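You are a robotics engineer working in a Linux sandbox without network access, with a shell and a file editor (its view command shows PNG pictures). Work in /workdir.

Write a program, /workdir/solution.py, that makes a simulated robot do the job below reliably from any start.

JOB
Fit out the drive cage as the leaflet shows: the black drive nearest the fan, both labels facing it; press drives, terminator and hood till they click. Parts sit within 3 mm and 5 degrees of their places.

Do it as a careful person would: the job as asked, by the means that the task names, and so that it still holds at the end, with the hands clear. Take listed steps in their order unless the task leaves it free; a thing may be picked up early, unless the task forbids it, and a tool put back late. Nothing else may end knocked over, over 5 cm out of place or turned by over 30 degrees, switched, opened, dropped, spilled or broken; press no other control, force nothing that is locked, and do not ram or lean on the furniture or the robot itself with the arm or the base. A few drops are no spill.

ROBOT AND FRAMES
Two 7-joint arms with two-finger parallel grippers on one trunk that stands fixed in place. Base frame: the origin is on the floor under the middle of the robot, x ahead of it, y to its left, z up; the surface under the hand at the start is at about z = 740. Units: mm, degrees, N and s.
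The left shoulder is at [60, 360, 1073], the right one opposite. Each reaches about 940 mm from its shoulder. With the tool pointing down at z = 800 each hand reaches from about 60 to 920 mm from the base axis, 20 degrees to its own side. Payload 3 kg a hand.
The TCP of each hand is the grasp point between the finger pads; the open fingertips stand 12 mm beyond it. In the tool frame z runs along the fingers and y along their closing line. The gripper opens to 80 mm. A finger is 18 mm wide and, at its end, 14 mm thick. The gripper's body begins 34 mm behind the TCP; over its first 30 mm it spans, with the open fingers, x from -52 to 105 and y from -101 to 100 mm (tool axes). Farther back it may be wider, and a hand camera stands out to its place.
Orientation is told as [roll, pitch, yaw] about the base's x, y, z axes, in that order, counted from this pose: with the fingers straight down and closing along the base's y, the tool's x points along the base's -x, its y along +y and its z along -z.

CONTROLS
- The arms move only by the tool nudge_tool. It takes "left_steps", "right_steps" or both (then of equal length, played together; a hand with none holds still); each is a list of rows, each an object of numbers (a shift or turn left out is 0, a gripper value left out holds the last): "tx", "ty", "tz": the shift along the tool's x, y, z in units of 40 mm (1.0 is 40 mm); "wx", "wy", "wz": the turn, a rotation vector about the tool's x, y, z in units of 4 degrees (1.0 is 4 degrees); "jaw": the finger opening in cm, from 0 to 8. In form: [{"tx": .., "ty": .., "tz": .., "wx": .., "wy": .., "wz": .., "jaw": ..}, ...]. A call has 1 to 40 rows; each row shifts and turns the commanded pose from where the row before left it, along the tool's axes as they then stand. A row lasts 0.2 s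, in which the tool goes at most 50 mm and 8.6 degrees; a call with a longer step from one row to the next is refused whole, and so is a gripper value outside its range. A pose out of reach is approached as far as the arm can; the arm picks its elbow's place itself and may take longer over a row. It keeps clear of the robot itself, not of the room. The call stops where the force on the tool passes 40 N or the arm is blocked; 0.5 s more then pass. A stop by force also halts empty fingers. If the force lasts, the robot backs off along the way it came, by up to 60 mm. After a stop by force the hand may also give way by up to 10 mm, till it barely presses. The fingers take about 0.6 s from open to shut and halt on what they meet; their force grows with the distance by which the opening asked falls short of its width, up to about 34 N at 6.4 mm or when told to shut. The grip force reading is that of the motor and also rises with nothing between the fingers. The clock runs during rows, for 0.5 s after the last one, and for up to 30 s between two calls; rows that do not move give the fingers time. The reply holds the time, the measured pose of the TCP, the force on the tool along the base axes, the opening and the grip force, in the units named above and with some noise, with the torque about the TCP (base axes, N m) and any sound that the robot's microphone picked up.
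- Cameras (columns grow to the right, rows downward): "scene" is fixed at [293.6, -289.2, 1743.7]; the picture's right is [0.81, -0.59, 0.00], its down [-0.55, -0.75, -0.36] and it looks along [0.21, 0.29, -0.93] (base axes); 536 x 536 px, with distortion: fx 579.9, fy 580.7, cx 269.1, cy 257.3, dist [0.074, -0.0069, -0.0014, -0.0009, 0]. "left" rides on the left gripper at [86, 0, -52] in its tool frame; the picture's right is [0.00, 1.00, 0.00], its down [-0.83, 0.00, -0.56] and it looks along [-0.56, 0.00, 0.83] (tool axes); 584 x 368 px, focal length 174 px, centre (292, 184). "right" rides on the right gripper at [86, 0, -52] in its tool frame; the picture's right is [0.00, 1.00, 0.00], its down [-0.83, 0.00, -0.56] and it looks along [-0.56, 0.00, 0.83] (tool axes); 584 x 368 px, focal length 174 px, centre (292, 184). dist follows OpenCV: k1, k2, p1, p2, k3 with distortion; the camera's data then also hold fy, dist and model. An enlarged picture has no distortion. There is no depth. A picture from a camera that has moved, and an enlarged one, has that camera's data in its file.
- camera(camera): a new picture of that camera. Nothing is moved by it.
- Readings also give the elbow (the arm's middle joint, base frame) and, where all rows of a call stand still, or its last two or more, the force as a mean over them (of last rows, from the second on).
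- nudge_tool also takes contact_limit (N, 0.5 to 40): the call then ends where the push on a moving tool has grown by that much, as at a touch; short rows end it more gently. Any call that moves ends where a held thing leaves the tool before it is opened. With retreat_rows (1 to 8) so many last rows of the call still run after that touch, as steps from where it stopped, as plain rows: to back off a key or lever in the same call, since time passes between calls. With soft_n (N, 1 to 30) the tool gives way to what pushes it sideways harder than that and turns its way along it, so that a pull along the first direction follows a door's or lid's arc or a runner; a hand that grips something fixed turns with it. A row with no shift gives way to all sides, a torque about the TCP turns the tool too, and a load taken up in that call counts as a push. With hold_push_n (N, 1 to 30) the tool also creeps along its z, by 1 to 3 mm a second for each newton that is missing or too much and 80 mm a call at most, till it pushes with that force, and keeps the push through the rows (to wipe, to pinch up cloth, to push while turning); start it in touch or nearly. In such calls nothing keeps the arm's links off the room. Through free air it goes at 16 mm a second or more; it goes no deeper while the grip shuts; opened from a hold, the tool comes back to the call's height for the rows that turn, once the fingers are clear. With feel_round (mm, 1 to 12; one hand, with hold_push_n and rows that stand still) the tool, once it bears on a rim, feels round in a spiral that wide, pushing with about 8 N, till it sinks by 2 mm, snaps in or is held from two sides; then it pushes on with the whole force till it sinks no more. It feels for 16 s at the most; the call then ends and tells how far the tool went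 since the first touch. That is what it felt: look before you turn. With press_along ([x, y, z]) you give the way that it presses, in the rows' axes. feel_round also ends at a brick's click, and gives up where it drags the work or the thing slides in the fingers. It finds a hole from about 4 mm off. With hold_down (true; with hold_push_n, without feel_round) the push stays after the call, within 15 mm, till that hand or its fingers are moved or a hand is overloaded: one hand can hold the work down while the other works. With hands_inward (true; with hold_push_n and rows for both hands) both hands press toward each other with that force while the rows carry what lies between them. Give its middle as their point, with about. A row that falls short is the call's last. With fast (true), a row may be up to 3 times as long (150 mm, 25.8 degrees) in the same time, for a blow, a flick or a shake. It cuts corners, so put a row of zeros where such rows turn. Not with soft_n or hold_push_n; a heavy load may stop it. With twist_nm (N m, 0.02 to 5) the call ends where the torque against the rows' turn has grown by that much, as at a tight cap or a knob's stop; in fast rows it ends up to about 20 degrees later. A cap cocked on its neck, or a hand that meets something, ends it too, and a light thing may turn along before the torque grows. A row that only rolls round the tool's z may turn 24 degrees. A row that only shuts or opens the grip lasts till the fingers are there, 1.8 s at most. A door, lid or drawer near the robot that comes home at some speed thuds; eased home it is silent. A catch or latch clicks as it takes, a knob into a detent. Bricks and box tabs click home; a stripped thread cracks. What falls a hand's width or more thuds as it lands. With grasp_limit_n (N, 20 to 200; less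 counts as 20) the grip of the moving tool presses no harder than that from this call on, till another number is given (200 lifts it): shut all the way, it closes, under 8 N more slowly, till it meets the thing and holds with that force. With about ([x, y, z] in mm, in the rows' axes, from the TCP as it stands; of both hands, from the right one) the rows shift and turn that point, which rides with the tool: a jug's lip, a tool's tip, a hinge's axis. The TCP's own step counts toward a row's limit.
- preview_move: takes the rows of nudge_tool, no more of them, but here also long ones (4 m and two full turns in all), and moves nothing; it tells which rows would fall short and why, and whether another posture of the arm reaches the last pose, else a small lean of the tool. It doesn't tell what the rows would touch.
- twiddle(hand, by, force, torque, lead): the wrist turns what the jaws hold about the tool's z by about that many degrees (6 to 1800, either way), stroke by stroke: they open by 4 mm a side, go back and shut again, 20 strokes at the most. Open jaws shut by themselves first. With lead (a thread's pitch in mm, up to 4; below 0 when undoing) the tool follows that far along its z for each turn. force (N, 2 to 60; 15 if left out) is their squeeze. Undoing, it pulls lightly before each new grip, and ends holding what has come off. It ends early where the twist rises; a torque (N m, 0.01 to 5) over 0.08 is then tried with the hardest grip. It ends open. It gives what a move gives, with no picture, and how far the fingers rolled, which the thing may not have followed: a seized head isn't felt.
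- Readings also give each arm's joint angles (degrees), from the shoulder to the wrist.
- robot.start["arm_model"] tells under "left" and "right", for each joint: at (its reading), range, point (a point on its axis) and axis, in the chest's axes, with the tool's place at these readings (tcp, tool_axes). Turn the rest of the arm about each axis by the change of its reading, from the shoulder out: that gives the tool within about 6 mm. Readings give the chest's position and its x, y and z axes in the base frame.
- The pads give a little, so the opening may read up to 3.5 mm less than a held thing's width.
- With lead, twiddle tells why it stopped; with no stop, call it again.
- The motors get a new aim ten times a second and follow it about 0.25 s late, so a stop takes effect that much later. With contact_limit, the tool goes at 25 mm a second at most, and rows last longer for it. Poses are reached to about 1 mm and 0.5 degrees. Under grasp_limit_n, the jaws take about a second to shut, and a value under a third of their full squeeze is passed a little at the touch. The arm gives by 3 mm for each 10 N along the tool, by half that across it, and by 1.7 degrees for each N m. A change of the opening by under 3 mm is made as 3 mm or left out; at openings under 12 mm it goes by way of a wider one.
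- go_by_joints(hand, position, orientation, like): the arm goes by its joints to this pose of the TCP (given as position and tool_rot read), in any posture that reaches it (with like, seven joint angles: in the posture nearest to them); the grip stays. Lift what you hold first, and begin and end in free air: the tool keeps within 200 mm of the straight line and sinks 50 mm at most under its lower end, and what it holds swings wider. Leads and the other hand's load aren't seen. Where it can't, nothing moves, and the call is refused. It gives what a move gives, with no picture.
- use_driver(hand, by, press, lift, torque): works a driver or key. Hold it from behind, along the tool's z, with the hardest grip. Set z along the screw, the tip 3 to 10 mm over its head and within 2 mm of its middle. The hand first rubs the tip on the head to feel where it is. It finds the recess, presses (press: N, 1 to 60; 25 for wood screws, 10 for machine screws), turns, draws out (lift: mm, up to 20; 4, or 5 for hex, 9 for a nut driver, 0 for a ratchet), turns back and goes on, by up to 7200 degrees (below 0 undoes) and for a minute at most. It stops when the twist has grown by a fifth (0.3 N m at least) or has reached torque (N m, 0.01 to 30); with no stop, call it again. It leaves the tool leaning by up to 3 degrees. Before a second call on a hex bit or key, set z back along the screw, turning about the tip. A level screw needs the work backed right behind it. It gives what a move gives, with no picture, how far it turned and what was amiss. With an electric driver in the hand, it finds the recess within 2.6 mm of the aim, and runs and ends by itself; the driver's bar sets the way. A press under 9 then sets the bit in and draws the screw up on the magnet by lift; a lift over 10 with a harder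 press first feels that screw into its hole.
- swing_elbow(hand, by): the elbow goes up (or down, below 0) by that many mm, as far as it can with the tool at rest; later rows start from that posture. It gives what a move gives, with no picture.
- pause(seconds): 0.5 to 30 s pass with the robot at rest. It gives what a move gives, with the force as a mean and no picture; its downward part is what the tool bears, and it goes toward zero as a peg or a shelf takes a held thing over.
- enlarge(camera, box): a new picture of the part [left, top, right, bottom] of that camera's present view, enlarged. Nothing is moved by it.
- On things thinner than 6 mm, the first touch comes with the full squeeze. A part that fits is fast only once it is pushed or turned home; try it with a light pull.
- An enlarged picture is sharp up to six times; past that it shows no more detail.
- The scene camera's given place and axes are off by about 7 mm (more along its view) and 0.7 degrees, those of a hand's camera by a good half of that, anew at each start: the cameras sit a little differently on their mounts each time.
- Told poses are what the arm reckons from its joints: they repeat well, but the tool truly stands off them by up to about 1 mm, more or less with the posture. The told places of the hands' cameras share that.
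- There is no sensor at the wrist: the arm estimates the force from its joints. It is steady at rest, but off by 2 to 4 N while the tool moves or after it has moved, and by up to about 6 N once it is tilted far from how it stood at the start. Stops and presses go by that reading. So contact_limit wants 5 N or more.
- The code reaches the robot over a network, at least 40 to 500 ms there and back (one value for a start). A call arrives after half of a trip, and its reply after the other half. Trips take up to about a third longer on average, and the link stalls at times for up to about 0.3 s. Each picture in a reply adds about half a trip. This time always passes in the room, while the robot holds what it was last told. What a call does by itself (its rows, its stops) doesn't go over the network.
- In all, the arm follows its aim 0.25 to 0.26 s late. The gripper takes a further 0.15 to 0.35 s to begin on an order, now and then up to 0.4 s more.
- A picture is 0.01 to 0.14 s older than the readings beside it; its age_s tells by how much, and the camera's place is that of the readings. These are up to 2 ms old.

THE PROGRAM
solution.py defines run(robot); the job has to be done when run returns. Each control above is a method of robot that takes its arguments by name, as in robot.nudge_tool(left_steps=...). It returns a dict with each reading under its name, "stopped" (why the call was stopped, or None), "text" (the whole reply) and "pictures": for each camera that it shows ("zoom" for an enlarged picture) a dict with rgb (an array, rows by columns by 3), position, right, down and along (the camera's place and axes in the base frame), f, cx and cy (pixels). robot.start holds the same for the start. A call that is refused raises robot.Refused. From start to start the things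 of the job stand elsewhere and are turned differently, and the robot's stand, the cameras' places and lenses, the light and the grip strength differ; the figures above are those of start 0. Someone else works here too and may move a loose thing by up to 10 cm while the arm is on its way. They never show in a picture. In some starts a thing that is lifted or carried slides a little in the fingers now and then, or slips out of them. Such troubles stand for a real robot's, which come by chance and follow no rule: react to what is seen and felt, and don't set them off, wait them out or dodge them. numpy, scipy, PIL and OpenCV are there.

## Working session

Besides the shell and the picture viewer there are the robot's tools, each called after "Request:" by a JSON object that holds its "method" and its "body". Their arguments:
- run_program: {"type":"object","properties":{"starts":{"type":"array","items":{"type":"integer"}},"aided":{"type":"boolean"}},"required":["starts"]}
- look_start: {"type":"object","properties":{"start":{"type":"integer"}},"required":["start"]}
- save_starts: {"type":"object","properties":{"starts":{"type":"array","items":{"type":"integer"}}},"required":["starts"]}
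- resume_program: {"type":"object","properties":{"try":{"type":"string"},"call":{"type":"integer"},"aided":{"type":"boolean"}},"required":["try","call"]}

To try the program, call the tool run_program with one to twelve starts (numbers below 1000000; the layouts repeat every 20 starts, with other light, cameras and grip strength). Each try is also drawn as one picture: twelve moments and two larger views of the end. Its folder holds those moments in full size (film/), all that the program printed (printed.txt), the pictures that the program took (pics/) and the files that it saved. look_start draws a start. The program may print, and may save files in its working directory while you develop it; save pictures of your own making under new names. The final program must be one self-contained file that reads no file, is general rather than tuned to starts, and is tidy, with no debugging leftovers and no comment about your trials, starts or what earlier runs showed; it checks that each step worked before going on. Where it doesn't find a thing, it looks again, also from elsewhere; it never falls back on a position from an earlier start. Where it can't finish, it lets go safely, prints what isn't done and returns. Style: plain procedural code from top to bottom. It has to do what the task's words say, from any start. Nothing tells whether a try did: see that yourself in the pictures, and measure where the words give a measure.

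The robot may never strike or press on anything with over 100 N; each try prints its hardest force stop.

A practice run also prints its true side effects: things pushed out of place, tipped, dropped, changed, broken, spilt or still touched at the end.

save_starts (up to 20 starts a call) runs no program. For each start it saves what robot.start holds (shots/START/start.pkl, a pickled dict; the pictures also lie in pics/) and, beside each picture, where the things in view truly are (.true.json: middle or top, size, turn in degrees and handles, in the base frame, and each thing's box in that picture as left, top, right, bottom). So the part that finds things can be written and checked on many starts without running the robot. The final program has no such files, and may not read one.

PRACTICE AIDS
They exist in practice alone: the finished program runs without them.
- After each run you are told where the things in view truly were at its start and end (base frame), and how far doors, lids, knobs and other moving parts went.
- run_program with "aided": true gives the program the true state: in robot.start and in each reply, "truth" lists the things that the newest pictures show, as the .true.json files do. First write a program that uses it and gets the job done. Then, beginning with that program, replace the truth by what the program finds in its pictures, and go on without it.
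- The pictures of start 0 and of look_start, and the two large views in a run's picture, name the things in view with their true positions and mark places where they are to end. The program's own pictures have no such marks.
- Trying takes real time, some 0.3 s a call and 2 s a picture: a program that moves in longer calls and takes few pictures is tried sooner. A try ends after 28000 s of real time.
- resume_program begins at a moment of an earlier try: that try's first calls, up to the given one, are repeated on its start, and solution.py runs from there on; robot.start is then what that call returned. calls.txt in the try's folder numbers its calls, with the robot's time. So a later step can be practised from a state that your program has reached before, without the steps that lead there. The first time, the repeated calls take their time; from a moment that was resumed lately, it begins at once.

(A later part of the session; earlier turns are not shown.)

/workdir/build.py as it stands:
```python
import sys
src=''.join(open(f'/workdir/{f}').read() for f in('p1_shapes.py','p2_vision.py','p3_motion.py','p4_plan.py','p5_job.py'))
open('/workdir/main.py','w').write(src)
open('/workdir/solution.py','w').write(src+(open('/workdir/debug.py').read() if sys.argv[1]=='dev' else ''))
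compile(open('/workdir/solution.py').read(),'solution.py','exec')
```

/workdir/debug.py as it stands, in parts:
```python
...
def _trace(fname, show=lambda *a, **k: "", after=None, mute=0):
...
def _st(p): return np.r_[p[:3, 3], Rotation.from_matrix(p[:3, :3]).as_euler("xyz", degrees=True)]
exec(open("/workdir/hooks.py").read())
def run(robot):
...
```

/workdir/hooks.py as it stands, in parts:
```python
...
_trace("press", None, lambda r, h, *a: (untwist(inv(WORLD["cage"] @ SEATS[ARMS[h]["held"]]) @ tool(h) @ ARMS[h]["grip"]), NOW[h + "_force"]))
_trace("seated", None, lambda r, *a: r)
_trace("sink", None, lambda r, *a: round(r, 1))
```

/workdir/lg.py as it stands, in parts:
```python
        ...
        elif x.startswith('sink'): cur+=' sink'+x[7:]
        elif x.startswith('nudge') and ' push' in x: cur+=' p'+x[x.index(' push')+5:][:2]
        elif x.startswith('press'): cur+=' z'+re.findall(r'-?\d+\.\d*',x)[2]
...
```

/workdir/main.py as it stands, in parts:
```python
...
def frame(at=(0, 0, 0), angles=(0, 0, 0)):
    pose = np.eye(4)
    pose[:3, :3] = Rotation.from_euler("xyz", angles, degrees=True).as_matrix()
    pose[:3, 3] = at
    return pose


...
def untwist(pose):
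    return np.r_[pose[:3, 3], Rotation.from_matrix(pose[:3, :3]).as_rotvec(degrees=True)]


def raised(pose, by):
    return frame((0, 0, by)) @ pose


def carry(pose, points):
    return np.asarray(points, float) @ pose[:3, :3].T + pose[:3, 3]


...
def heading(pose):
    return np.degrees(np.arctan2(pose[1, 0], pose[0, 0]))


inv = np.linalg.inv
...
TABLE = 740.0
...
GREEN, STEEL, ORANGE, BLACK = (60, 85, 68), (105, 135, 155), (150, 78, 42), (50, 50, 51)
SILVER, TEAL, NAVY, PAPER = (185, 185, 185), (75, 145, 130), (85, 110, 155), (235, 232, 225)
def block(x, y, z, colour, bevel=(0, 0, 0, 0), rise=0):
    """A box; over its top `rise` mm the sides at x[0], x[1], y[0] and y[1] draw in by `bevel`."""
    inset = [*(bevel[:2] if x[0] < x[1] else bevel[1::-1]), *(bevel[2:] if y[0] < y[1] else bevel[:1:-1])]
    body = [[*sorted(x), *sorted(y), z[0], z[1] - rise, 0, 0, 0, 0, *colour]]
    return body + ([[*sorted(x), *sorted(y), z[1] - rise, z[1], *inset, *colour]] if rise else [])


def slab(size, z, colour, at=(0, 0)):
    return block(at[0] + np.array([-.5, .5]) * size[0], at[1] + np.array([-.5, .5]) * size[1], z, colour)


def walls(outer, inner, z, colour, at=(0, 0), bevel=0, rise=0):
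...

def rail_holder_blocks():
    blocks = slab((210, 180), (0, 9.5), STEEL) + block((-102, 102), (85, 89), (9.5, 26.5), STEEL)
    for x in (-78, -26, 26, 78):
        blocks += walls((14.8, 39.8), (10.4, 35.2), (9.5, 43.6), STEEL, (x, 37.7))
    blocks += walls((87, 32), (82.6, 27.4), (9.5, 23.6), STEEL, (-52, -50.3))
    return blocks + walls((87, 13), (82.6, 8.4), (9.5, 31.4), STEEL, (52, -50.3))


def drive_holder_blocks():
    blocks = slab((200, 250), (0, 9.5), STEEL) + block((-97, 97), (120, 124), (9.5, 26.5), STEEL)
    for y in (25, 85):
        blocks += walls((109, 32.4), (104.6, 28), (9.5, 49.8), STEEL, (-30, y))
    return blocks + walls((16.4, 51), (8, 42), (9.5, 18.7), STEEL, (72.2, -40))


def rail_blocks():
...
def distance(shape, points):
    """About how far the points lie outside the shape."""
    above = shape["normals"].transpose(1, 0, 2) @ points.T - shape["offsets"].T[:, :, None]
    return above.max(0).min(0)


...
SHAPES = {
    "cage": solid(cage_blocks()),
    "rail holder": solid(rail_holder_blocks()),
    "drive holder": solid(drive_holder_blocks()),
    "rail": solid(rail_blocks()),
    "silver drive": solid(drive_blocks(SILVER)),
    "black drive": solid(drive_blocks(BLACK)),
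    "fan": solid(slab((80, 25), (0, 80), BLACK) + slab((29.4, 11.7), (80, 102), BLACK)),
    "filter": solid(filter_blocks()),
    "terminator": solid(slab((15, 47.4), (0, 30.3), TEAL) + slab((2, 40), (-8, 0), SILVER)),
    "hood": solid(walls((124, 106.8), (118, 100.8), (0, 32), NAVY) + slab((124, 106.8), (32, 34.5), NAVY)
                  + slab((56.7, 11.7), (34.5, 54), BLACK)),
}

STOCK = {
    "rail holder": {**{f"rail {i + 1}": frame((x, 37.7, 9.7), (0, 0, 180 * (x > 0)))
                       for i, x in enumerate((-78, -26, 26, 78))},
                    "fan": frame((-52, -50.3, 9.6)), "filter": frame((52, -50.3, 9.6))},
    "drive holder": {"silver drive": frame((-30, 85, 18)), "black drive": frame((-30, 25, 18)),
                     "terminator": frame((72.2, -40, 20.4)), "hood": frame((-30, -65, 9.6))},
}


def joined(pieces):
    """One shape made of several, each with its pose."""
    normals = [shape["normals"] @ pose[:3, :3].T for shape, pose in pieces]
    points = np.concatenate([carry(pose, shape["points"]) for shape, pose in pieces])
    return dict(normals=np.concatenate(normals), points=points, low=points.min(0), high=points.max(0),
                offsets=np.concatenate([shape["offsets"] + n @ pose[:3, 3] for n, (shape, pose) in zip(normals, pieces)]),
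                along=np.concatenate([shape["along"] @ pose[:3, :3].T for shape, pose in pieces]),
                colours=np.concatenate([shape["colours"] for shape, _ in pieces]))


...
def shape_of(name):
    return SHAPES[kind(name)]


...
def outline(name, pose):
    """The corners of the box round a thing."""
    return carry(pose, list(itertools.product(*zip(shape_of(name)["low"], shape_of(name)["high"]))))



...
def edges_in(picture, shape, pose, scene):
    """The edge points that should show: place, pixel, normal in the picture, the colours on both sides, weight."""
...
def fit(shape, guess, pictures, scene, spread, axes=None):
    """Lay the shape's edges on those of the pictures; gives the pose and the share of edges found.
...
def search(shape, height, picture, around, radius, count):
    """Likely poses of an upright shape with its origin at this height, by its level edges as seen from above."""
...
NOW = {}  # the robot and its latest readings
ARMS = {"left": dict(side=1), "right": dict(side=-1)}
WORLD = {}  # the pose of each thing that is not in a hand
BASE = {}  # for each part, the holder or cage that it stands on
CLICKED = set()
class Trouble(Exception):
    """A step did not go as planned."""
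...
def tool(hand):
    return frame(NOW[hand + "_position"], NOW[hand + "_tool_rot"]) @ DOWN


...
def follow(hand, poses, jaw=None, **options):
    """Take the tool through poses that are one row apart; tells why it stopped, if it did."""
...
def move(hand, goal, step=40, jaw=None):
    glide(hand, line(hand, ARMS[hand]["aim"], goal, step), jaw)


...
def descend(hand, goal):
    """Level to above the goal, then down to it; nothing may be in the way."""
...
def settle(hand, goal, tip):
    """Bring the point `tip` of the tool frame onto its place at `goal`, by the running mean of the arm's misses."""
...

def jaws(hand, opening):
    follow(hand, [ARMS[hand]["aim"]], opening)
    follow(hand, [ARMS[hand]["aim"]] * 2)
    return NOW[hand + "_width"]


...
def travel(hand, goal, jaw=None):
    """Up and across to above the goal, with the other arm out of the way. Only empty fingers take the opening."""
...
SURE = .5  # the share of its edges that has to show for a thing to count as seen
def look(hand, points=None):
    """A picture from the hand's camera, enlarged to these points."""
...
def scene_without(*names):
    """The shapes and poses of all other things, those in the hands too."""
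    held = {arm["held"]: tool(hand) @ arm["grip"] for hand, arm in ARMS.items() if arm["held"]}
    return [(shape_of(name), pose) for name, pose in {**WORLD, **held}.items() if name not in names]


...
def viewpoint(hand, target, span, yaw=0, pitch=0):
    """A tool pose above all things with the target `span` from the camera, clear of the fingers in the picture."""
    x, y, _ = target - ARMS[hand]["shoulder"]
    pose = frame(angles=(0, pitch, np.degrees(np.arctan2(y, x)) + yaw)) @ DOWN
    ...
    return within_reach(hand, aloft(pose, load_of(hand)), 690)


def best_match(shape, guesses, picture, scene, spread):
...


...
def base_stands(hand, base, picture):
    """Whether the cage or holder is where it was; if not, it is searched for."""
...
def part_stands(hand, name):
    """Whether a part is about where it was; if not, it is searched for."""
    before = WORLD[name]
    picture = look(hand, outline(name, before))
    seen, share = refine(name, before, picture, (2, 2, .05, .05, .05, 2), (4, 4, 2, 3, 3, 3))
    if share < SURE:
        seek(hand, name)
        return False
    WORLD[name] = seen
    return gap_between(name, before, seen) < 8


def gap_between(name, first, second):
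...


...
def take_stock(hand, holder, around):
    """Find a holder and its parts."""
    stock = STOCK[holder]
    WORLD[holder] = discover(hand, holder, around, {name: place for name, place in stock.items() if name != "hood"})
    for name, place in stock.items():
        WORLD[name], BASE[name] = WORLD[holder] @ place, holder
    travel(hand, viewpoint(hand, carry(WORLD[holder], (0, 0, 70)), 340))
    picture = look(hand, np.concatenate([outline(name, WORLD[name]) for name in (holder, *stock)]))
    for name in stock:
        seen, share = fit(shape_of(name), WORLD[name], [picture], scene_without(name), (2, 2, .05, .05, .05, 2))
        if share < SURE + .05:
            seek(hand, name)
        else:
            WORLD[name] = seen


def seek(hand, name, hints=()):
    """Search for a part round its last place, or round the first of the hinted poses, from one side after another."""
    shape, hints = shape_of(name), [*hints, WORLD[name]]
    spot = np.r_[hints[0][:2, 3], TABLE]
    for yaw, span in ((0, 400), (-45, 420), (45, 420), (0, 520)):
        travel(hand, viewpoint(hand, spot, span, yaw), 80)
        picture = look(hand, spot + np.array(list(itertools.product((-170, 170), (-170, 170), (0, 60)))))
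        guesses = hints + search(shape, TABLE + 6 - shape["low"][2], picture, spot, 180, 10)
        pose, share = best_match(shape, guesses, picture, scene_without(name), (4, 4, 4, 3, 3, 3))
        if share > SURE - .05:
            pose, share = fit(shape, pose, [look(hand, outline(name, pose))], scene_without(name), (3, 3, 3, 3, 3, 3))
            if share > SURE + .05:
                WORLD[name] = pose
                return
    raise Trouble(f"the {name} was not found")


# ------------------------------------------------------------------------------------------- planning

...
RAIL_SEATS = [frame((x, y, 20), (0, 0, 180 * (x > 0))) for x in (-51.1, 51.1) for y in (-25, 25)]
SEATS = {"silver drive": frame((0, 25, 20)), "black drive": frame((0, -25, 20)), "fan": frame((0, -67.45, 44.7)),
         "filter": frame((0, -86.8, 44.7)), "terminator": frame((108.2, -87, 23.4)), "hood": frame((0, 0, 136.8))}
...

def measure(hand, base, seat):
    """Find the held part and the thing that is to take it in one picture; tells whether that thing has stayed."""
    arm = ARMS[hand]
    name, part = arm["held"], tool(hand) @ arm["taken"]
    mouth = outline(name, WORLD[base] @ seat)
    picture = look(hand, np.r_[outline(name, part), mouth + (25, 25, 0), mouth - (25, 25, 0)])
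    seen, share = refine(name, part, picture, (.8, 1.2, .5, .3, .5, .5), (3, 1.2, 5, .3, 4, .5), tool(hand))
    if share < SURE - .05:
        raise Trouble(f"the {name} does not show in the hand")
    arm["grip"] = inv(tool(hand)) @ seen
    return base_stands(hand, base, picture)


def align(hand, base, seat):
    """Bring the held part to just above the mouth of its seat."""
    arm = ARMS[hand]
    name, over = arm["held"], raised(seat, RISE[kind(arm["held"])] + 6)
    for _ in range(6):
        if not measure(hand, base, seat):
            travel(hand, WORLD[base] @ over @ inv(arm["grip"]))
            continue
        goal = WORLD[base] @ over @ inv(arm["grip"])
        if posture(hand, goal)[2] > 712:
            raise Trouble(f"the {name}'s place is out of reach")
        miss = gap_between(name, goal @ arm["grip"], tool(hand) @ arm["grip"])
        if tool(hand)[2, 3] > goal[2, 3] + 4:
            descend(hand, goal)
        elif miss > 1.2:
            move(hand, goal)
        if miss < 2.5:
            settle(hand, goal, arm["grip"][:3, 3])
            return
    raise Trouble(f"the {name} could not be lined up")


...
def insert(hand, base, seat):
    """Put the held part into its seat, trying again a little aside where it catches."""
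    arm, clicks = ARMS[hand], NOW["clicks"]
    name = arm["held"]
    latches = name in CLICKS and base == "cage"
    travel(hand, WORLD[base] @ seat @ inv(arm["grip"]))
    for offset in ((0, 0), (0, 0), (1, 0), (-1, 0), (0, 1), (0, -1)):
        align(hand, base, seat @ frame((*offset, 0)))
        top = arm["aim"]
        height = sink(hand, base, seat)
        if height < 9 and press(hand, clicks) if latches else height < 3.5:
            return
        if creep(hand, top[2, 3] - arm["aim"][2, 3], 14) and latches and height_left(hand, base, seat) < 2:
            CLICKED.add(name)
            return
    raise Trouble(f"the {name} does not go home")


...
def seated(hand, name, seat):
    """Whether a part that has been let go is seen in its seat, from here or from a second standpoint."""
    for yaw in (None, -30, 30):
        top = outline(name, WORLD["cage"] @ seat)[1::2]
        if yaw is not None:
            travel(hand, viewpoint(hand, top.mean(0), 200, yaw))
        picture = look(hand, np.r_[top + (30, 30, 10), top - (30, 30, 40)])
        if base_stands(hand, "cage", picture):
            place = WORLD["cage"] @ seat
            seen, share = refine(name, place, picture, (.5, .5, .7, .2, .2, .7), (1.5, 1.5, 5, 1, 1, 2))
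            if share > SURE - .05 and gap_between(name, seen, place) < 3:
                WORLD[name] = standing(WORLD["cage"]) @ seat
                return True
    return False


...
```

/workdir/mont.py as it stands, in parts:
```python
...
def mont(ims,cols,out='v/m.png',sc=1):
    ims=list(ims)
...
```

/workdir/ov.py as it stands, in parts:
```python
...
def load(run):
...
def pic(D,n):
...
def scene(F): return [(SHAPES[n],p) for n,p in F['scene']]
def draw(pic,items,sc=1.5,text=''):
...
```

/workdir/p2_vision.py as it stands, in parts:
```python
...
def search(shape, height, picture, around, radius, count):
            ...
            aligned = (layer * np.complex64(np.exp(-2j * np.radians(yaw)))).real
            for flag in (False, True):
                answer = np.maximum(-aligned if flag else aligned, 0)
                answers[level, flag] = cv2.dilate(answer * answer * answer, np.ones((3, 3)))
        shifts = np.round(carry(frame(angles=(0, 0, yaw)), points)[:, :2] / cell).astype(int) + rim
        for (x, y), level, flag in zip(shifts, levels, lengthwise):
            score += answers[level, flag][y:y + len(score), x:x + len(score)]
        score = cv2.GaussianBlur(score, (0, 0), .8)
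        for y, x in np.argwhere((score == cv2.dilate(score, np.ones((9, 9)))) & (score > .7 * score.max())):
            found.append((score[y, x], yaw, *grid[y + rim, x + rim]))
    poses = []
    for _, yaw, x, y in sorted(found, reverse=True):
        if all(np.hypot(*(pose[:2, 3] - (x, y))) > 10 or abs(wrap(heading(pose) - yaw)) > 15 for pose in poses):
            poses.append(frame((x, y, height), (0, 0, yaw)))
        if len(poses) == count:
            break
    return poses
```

View /workdir/v/m.png

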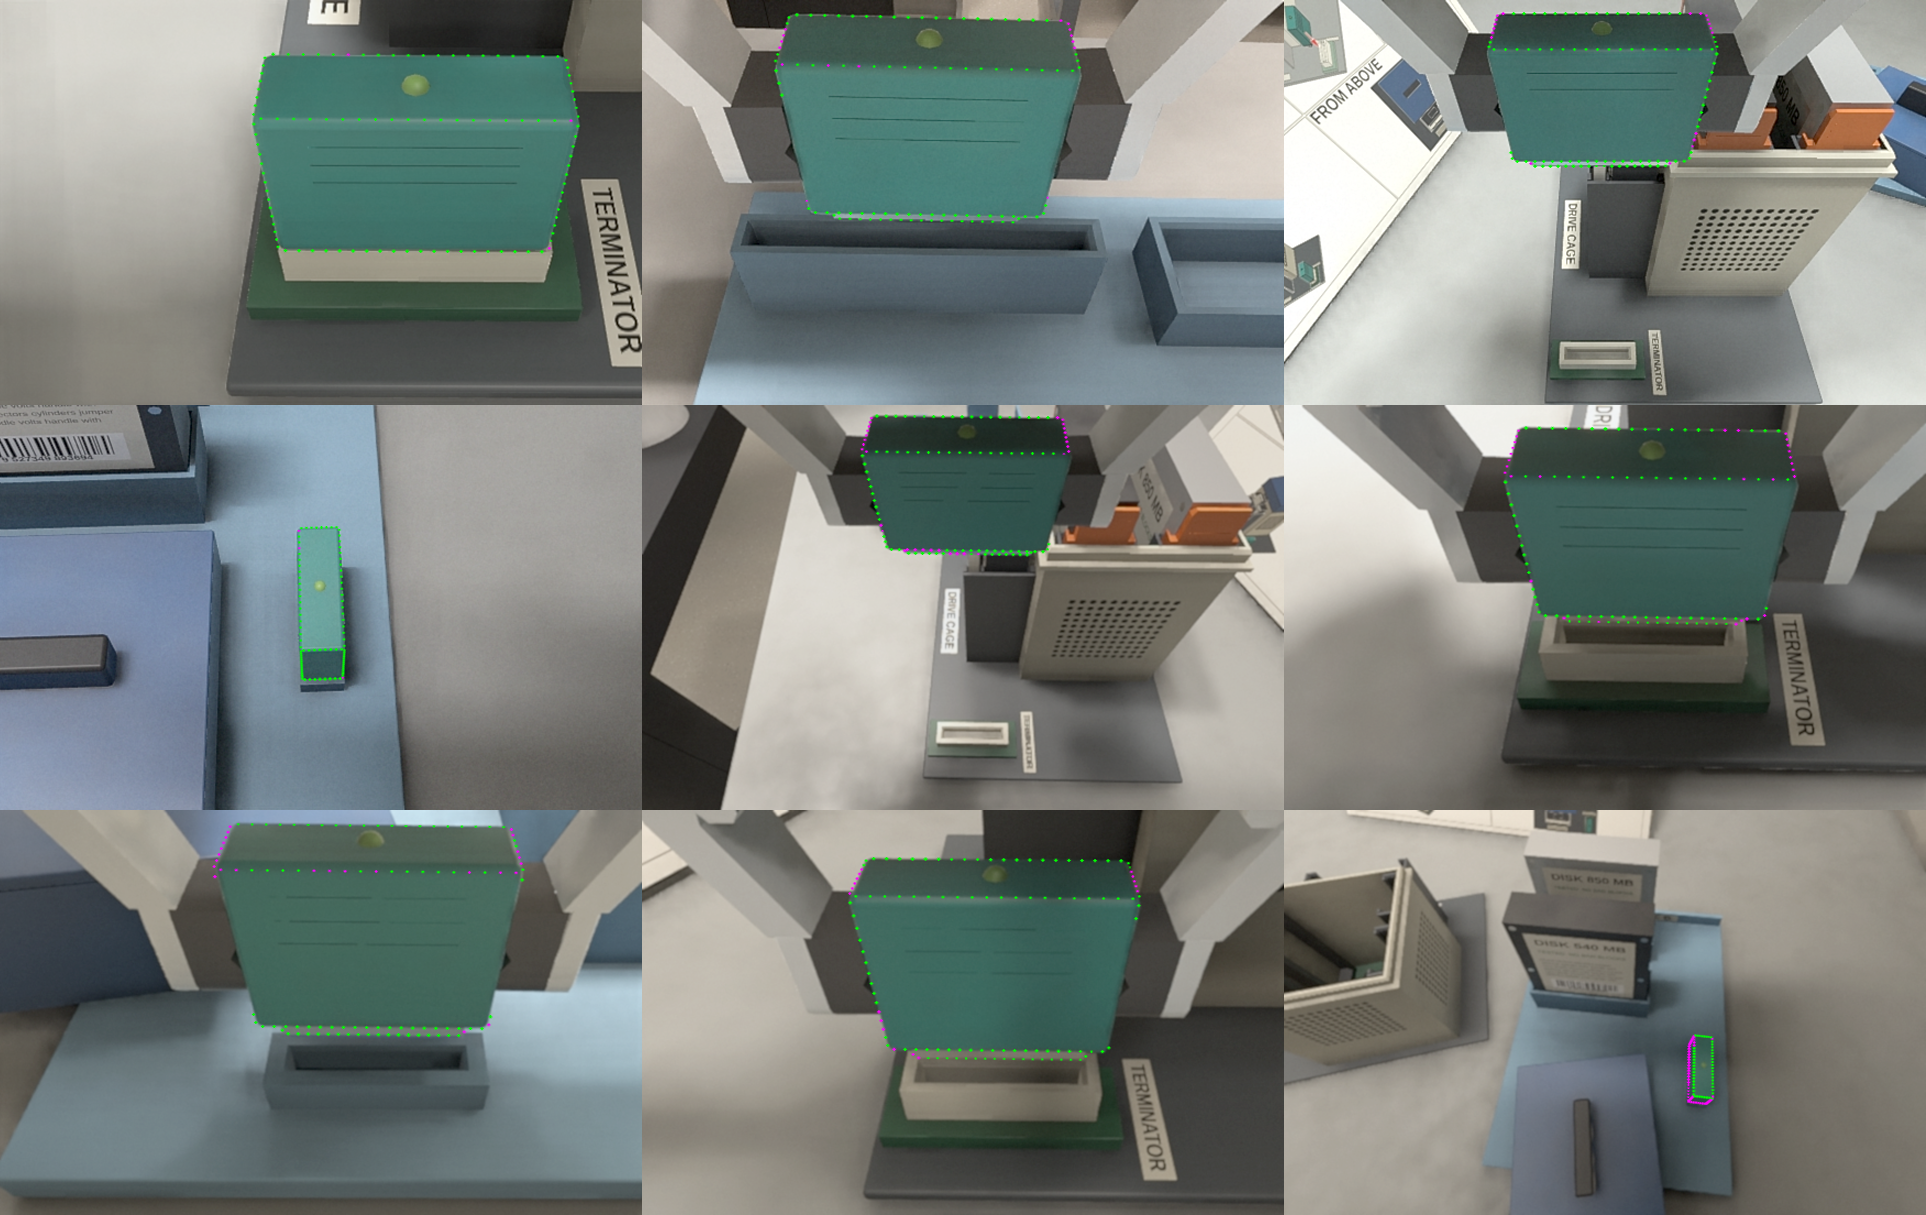

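```bash
cd /workdir && cat > ed.py <<'E'
def sub(f,a,b):
    s=open(f).read(); assert s.count(a)==1,(f,s.count(a),a[:70]); open(f,'w').write(s.replace(a,b))
def setdef(f,name,text):
    import re
    s=open(f).read(); m=re.search(r'^def '+name+r'\(.*?(?=\n\n\n|\n\n[^\s]|\Z)',s,re.S|re.M); assert m,name
    open(f,'w').write(s[:m.start()]+text.strip('\n')+s[m.end():]+('\n' if m.end()==len(s) else ''))
E
cat > e1.py <<'E'
from ed import *
f='p1_shapes.py'
setdef(f,'rail_holder_blocks','''
def rail_holder_blocks():
    blocks = slab((210.3, 180), (0, 8.6), STEEL) + block((-103.2, 103.2), (85.4, 89.1), (8.6, 26.9), STEEL)
    for x in (-78.3, -26.1, 26.1, 78.3):
        blocks += walls((14.9, 39.9), (10.1, 35.2), (8.6, 43.2), STEEL, (x, 38.1))
    blocks += walls((87.4, 32.1), (83, 27.7), (8.6, 23.1), STEEL, (-52.2, -50.2))
    return blocks + walls((87.4, 12.6), (83, 8.2), (8.6, 31.1), STEEL, (52.2, -50.2))
''')
setdef(f,'drive_holder_blocks','''
def drive_holder_blocks():
    blocks = slab((200, 250.5), (0, 8.2), STEEL) + block((-98.2, 98.2), (120.7, 124.4), (8.2, 26.2), STEEL)
    for y in (24.1, 84.3):
        blocks += walls((109.1, 33.5), (104.2, 28.4), (8.2, 48.7), STEEL, (-30.1, y))
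    return blocks + walls((16.7, 51.3), (7.8, 42.6), (8.2, 17.7), STEEL, (72.2, -40.1))
''')
sub(f,'slab((80, 25), (0, 80), BLACK) + slab((29.4, 11.7), (80, 102), BLACK)','slab((80.4, 25.2), (0, 79.3), BLACK) + slab((29.8, 10.9), (79.3, 101.5), BLACK)')
sub(f,'slab((15, 47.4), (0, 30.3), TEAL) + slab((2, 40), (-8, 0), SILVER)','slab((15, 47.1), (0, 30.6), TEAL) + slab((5.7, 39.7), (-6.2, 0), SILVER)')
sub(f,'slab((124, 106.8), (32, 34.5), NAVY)','slab((124, 106.8), (32, 34.3), NAVY)')
sub(f,'slab((56.7, 11.7), (34.5, 54), BLACK)','slab((58.2, 11.8), (34.3, 53.6), BLACK)')
s=open(f).read(); a=s.index('STOCK = {'); b=s.index('def joined')
open(f,'w').write(s[:a]+'''STOCK = {
    "rail holder": {**{f"rail {i + 1}": frame((x, 38.1, 9.6), (0, 0, 180 * (x > 0)))
                       for i, x in enumerate((-78.3, -26.1, 26.1, 78.3))},
                    "fan": frame((-52.2, -50.2, 9.6)), "filter": frame((52.2, -50.2, 9.6))},
    "drive holder": {"silver drive": frame((-30.1, 84.3, 17.6)), "black drive": frame((-30.1, 24.1, 17.6)),
                     "terminator": frame((72.2, -40.1, 19.4)), "hood": frame((-30, -65, 9.4))},
}


'''+s[b:])

f='p4_plan.py'
setdef(f,'refine','''
def refine(name, guess, picture, spreads, axes=None):
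    """Fit a thing within ever wider doubts; a wider one counts only if it explains the picture clearly better."""
    fits = [fit(shape_of(name), guess, [picture], scene_without(name), spread, axes) for spread in spreads]
    return fits[np.argmax([share - .05 * rank for rank, (_, share) in enumerate(fits)])]


def has_room(name, pose):
    """Whether a part can be at this pose: above the table, not inside another thing and not in its place."""
    points = carry(pose, shape_of(name)["points"])
    for other, place in WORLD.items():
        if other != name:
            gaps = distance(shape_of(other), carry(inv(place), points))
            if (gaps < -.5).mean() > .12 or other in BASE and (np.abs(gaps) < 2).mean() > .4:
                return False
    return points[:, 2].min() > TABLE - 5
''')
sub(f,'refine(name, before, picture, (2, 2, .05, .05, .05, 2), (4, 4, 2, 3, 3, 3))','refine(name, before, picture, [(2, 2, .05, .05, .05, 2), (4, 4, 2, 3, 3, 3)])')
sub(f,'''        if share < SURE + .05:
            seek(hand, name)
        else:''','''        if share < SURE - .08:
            seek(hand, name)
        else:''')
setdef(f,'seek','''
def seek(hand, name, hints=()):
    """Search for a part round its last place, or round the first of the hinted poses, from one side after another."""
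    shape, hints = shape_of(name), [*hints, WORLD[name]]
    spot = np.r_[hints[0][:2, 3], TABLE]
    for yaw, span in ((0, 400), (-45, 420), (45, 420), (0, 520)):
        travel(hand, viewpoint(hand, spot, span, yaw), 80)
        picture = look(hand, spot + np.array(list(itertools.product((-170, 170), (-170, 170), (0, 60)))))
        guesses = hints + search(shape, TABLE + 8 - shape["low"][2], picture, spot, 180, 40)
        guesses = [guess for guess in guesses if has_room(name, raised(guess, 3))][:12]
        pose, share = best_match(shape, guesses, picture, scene_without(name), (4, 4, 4, 3, 3, 3))
        if share > SURE - .05:
            pose, share = fit(shape, pose, [look(hand, outline(name, pose))], scene_without(name), (3, 3, 3, 3, 3, 3))
            if share > SURE + .05 and has_room(name, pose):
                WORLD[name] = pose
                return
    raise Trouble(f"the {name} was not found")
''')

f='p5_job.py'
setdef(f,'measure','''
def measure(hand, base, seat):
    """Find the held part and the thing that is to take it in one picture; tells whether that thing has stayed."""
    arm = ARMS[hand]
    name, part = arm["held"], tool(hand) @ arm["taken"]
    mouth = outline(name, WORLD[base] @ seat)
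    picture = look(hand, np.r_[outline(name, part), mouth + (25, 25, 0), mouth - (25, 25, 0)])
    axes = frame(tool(hand)[:3, 3], (0, 0, heading(tool(hand))))
    spreads = [(.8, 1.2, .5, .3, .5, .5), (.8, 1.2, 8, .3, .5, .5), (3, 1.2, 6, .3, 4, .5)]
    seen, share = refine(name, part, picture, spreads, axes)
    if share < SURE - .05:
        raise Trouble(f"the {name} does not show in the hand")
    arm["grip"] = inv(tool(hand)) @ seen
    if gap_between(name, seen, part) > 4:
        arm["taken"] = arm["grip"]
    return base_stands(hand, base, picture)
''')
sub(f,'''        miss = gap_between(name, goal @ arm["grip"], tool(hand) @ arm["grip"])
        if tool(hand)[2, 3] > goal[2, 3] + 4:
            descend(hand, goal)
        elif miss > 1.2:
            move(hand, goal)
        if miss < 2.5:
            settle(hand, goal, arm["grip"][:3, 3])
            return
''','''        miss = np.linalg.norm(((goal - tool(hand)) @ arm["grip"])[:3, 3])
        if tool(hand)[2, 3] > goal[2, 3] + 4:
            descend(hand, goal)
        elif np.abs(untwist(inv(goal) @ tool(hand))[3:]).max() > .6 or miss > 4:
            move(hand, goal)
        settle(hand, goal, arm["grip"][:3, 3])
        if miss < 3:
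            return
''')
setdef(f,'press','''
def press(hand, clicks, rest):
    """Press the held part straight down, harder and harder, and ease off again; tells whether it has clicked."""
    for force in (13, 18, 22, 26, 29, 32, 34, 34, 34):
        if NOW["clicks"] == clicks:
            bear(hand, rest + (0, 0, force))
    if NOW["clicks"] > clicks:
        CLICKED.add(ARMS[hand]["held"])
    for force in (18, 4, 2):
        bear(hand, rest + (0, 0, force))
    return NOW["clicks"] > clicks
''')
sub(f,'''        top = arm["aim"]
''','''        top, rest = arm["aim"], np.array(NOW[hand + "_force"])
''')
sub(f,'press(hand, clicks) if','press(hand, clicks, rest) if')
sub(f,'refine(name, place, picture, (.5, .5, .7, .2, .2, .7), (1.5, 1.5, 5, 1, 1, 2))','refine(name, place, picture, [(.5, .5, .7, .2, .2, .7), (1.5, 1.5, 5, 1, 1, 2)])')
sub('p3_motion.py','def jaws(','''def bear(hand, force):
    """Shift the aim by as much as the arm gives, so that the force on the tool comes close to this one."""
    axes, aim = tool(hand)[:3, :3], ARMS[hand]["aim"]
    shift = axes @ ((NOW[hand + "_force"] - force) @ axes * (.13, .13, .29))
    follow(hand, [frame(shift * part) @ aim for part in (.5, 1, 1, 1, 1)])


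def jaws(''')
sub('hooks.py','_trace("seated"','_trace("bear", None, lambda r, h, f: (np.round(NOW[h + "_force"] - f, 1), round(f[2]), untwist(inv(WORLD["cage"] @ SEATS[ARMS[h]["held"]]) @ tool(h) @ ARMS[h]["grip"])))\n_trace("seated"')
E
python3 e1.py && python3 build.py dev && sed -i "s/elif x.startswith('nudge') and ' push' in x: cur+=' p'+x\[x.index(' push')+5:\]\[:2\]/elif x.startswith('bear'): cur+='p'/" lg.py && grep -n "bear" lg.py; ls RESUME; python3 - <<'E'
import sys; sys.path.insert(0,'/workdir')
from main import *
# has_room for legit poses
WORLD.update({'cage':frame((600,0,740)),'rail holder':frame((600,300,740)),'drive holder':frame((600,-300,740))})
for h,s in STOCK.items():
    for n,p in s.items(): WORLD[n]=WORLD[h]@p;BASE[n]=h
def rep(name,pose):
    points = carry(pose, shape_of(name)["points"]);o=[]
    for other, place in WORLD.items():
        if other != name:
            g = distance(shape_of(other), carry(inv(place), points)); 
            if g.min()<2:o.append((other,round((g<-.5).mean(),2),round((abs(g)<2).mean(),2)))
    print(name,has_room(name,pose),o)
for n in BASE: rep(n,WORLD[n]@frame((1.5,1.5,-1)))
rep('rail 1',WORLD['rail 2']@frame((1,1,3)))
rep('hood',WORLD['drive holder']@frame((-30,50,8)))
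for n,s in {**SEATS,'rail 1':RAIL_SEATS[0]}.items(): WORLD[n]=WORLD['cage']@s
for n in [*SEATS,'rail 1']: rep(n,WORLD[n]@frame((1,1,-1)))
E
```

```text
18:        elif x.startswith('bear'): cur+='p'
rail 1 True [('rail holder', np.float64(0.0), np.float64(0.26))]
rail 2 True [('rail holder', np.float64(0.0), np.float64(0.26))]
rail 3 True [('rail holder', np.float64(0.0), np.float64(0.26))]
rail 4 True [('rail holder', np.float64(0.0), np.float64(0.26))]
fan True [('rail holder', np.float64(0.0), np.float64(0.28))]
filter True [('rail holder', np.float64(0.0), np.float64(0.22))]
silver drive True [('drive holder', np.float64(0.0), np.float64(0.24))]
black drive True [('drive holder', np.float64(0.0), np.float64(0.24))]
terminator True [('drive holder', np.float64(0.0), np.float64(0.41))]
hood True [('drive holder', np.float64(0.0), np.float64(0.44))]
rail 1 False [('rail holder', np.float64(0.0), np.float64(0.15)), ('rail 2', np.float64(0.15), np.float64(0.77))]
hood True [('drive holder', np.float64(0.0), np.float64(0.44))]
silver drive True [('cage', np.float64(0.0), np.float64(0.18))]
black drive True [('cage', np.float64(0.0), np.float64(0.18)), ('rail 1', np.float64(0.06), np.float64(0.18))]
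fan False [('cage', np.float64(0.41), np.float64(0.49))]
filter False [('cage', np.float64(0.19), np.float64(0.3))]
terminator True [('cage', np.float64(0.0), np.float64(0.41))]
hood False [('cage', np.float64(0.31), np.float64(0.44))]
rail 1 False [('cage', np.float64(0.29), np.float64(0.57)), ('black drive', np.float64(0.18), np.float64(0.42))]ls: cannot access 'RESUME': No such file or directory
```

```bash
cd /workdir && cat > e2.py <<'E'
from ed import *
f='p4_plan.py'
setdef(f,'has_room','''
def has_room(name, pose):
    """Whether a part could lie at about this pose without cutting through the table or another thing."""
    shape = shape_of(name)
    near = [(other, place) for other, place in scene_without(name)
            if distance(other, carry(inv(place) @ pose, shape["points"][::5])).min() < 15]
    for shift in ((0, 0, 3), (2, 0, 3), (-2, 0, 3), (0, 2, 3), (0, -2, 3)):
        moved = frame(shift) @ pose
        cuts = sum((distance(other, carry(inv(place) @ moved, shape["points"])) < -.3).sum()
                   + (distance(shape, carry(inv(moved) @ place, other["points"])) < -.3).sum() for other, place in near)
        twin = any(other is shape and np.linalg.norm((place - pose)[:2, 3]) < 14 for other, place in near)
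        if cuts < 4 and not twin:
            return carry(moved, shape["points"])[:, 2].min() > TABLE - 3
    return False


def in_view(name, pose, picture):
    """Whether other things hide less than half of a part."""
    shown, whole = (edges_in(picture, shape_of(name), pose, scene)[4].sum() for scene in (scene_without(name), []))
    return shown > whole / 2
''')
sub(f,'''        guesses = hints + search(shape, TABLE + 8 - shape["low"][2], picture, spot, 180, 40)
        guesses = [guess for guess in guesses if has_room(name, raised(guess, 3))][:12]
''','''        guesses = search(shape, TABLE + 8 - shape["low"][2], picture, spot, 180, 40)
        guesses = (guess for guess in guesses if has_room(name, guess) and in_view(name, guess, picture))
        guesses = hints + list(itertools.islice(guesses, 10))
''')
sub(f,'''            if share > SURE + .05 and has_room(name, pose):''','''            if share > SURE + .05 and (has_room(name, pose) or any(gap_between(name, pose, hint) < 6 for hint in hints)):''')
E
python3 e2.py && python3 build.py dev && cat > t3.py <<'E'
from ov import *
import time
np.set_printoptions(precision=1,suppress=True,linewidth=200)
for run in ('015_start5','015_start19','015_start12','015_start7'):
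    D=load(run)
    F=[F for F in D['fits'] if F['who']=='seek' and F['name']=='hood'][0]
    WORLD.clear();BASE.clear()
    for i,(n,p) in enumerate(F['scene']): WORLD[n]=p
    n=F['pics'][0]-1;picture=pic(D,n);name='hood';shape=SHAPES[name]
    spot=np.r_[(WORLD['drive holder']@STOCK['drive holder']['hood'])[:2,3],TABLE]
    t=time.time();guesses = search(shape, TABLE + 8 - shape["low"][2], picture, spot, 180, 40);t1=time.time()
    ok=[(i,has_room(name,g),in_view(name,g,picture)) for i,g in enumerate(guesses)];t2=time.time()
    print(run,[ (t['centre'],t['yaw']) for t in D['pics'][n]['truth'] if t['name']=='cage hood'],round(t1-t,1),round(t2-t1,1))
    for i,a,b in ok[:40]:
        if a and b or i<3:
            p,s=fit(shape,guesses[i],[picture],scene_without(name),(4,4,4,3,3,3))
            if s>.35 or i<3: print('  ',i,a,b,guesses[i][:2,3],round(heading(guesses[i])),round(s,2),p[:3,3],has_room(name,p))
E
python3 t3.py
```

```text
Traceback (most recent call last):
  File "/workdir/t3.py", line 12, in <module>
    ok=[(i,has_room(name,g),in_view(name,g,picture)) for i,g in enumerate(guesses)];t2=time.time()
           ~~~~~~~~^^^^^^^^
  File "/workdir/main.py", line 722, in has_room
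    near = [(other, place) for other, place in scene_without(name)
                                               ~~~~~~~~~~~~~^^^^^^
  File "/workdir/main.py", line 685, in scene_without
    held = {arm["held"]: tool(hand) @ arm["grip"] for hand, arm in ARMS.items() if arm["held"]}
                                                                                   ~~~^^^^^^^^
KeyError: 'held'
```

```bash
cd /workdir && sed -i 's/^import time/import time\nfor a in ARMS.values(): a["held"]=None/' t3.py && python3 t3.py
```

```text
015_start5 [([629.0, -379.0, 777.0], 105.0)] 0.5 0.2
   0 True True [ 629.4 -380.4] -75 0.84 [ 629.1 -379.8  750.4] True
   1 True True [ 629.4 -380.4] 105 0.84 [ 629.1 -379.8  750.4] True
   2 False False [ 792.3 -374.5] -87 0.65 [ 789.8 -370.9  747. ] False
015_start19 [([552.0, -322.0, 777.0], -173.0)] 0.5 0.3
   0 False False [ 728.6 -317.6] 87 0.29 [ 744.7 -322.   742.9] False
   1 False False [ 728.6 -317.6] -93 0.29 [ 744.7 -322.   742.9] False
   2 False False [ 727.2 -260.4] 15 0.23 [ 728.5 -256.2  750.6] False
   26 True True [ 553.9 -323.5] -171 0.59 [ 556.5 -323.3  749.8] True
   27 True True [ 553.9 -323.5] 9 0.59 [ 556.5 -323.3  749.8] True
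015_start12 [([559.0, -319.0, 777.0], 161.0)] 0.5 0.3
   0 True True [ 559.7 -318.6] -18 0.88 [ 559.2 -318.3  749.3] True
   1 True True [ 559.7 -318.6] 162 0.88 [ 559.2 -318.3  749.3] True
   2 False False [ 683.  -142.4] -150 0.31 [ 675.2 -145.1  746.2] False
015_start7 [([458.0, -262.0, 775.0], 175.0)] 0.5 0.2
   0 True True [ 458.3 -262.5] 177 0.86 [ 461.6 -263.7  746.5] True
   1 True True [ 458.3 -262.5] -3 0.86 [ 461.6 -263.7  746.5] True
   2 False False [ 633.1 -274.2] -174 0.47 [ 636.8 -278.7  746.8] False
```

```bash
cd /workdir && cat > t4.py <<'E'
from ov import *
ims=[]
for run in ('015_start19','015_start5'):
    D=load(run);F=[F for F in D['fits'] if F['who']=='seek' and F['name']=='hood'][0];n=F['pics'][0]-1
    t=[t for t in D['pics'][n]['truth'] if t['name']=='cage hood'][0]
    ims.append(draw(pic(D,n),[(SHAPES['hood'],frame(np.add(t['centre'],(0,0,-27)),(0,0,t['yaw'])),scene(F))],1.5))
mont(ims,2)
E
python3 t4.py
```

```text
(no output)
```

View /workdir/v/m.png

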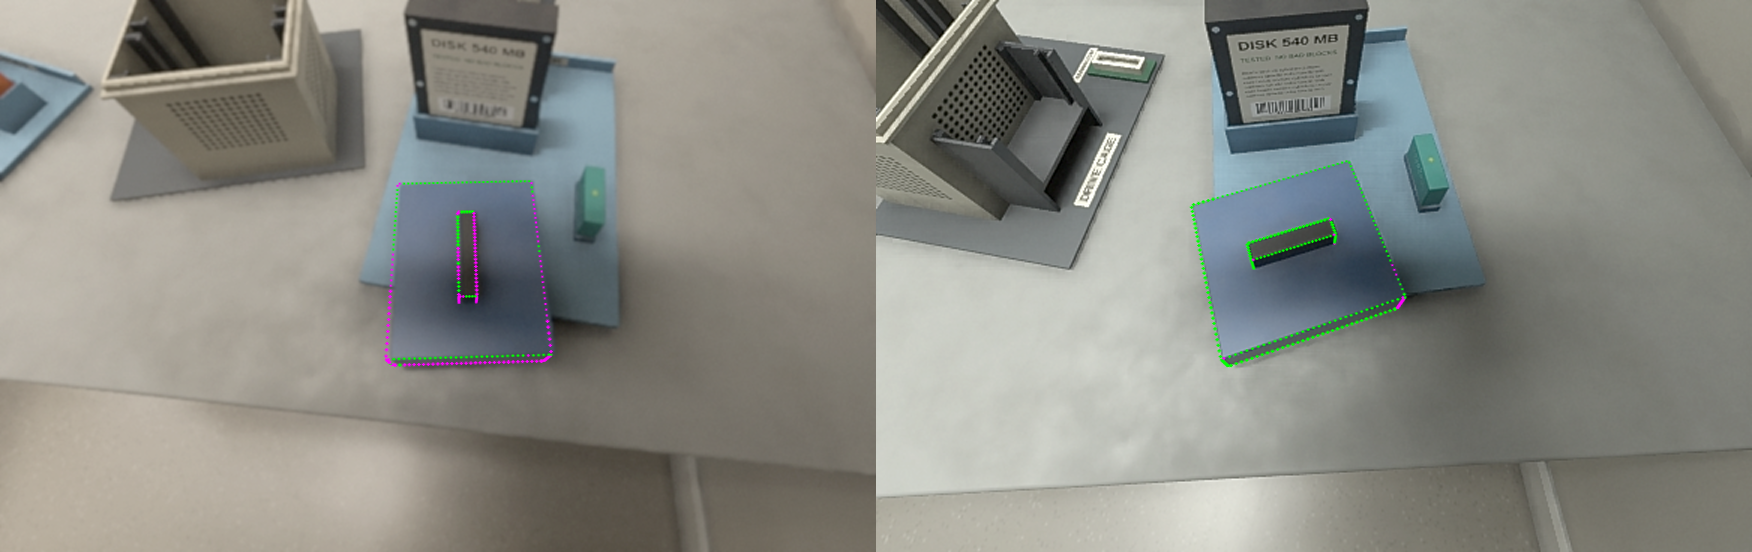

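```bash
cd /workdir && sed -i 's/picture, spot, 180, 40)/picture, spot, 180, 120)/' p4_plan.py && sed -i 's/(score > .7 \* score.max())/(score > .6 * score.max())/' p2_vision.py && python3 build.py dev
```

```text
(no output)
```

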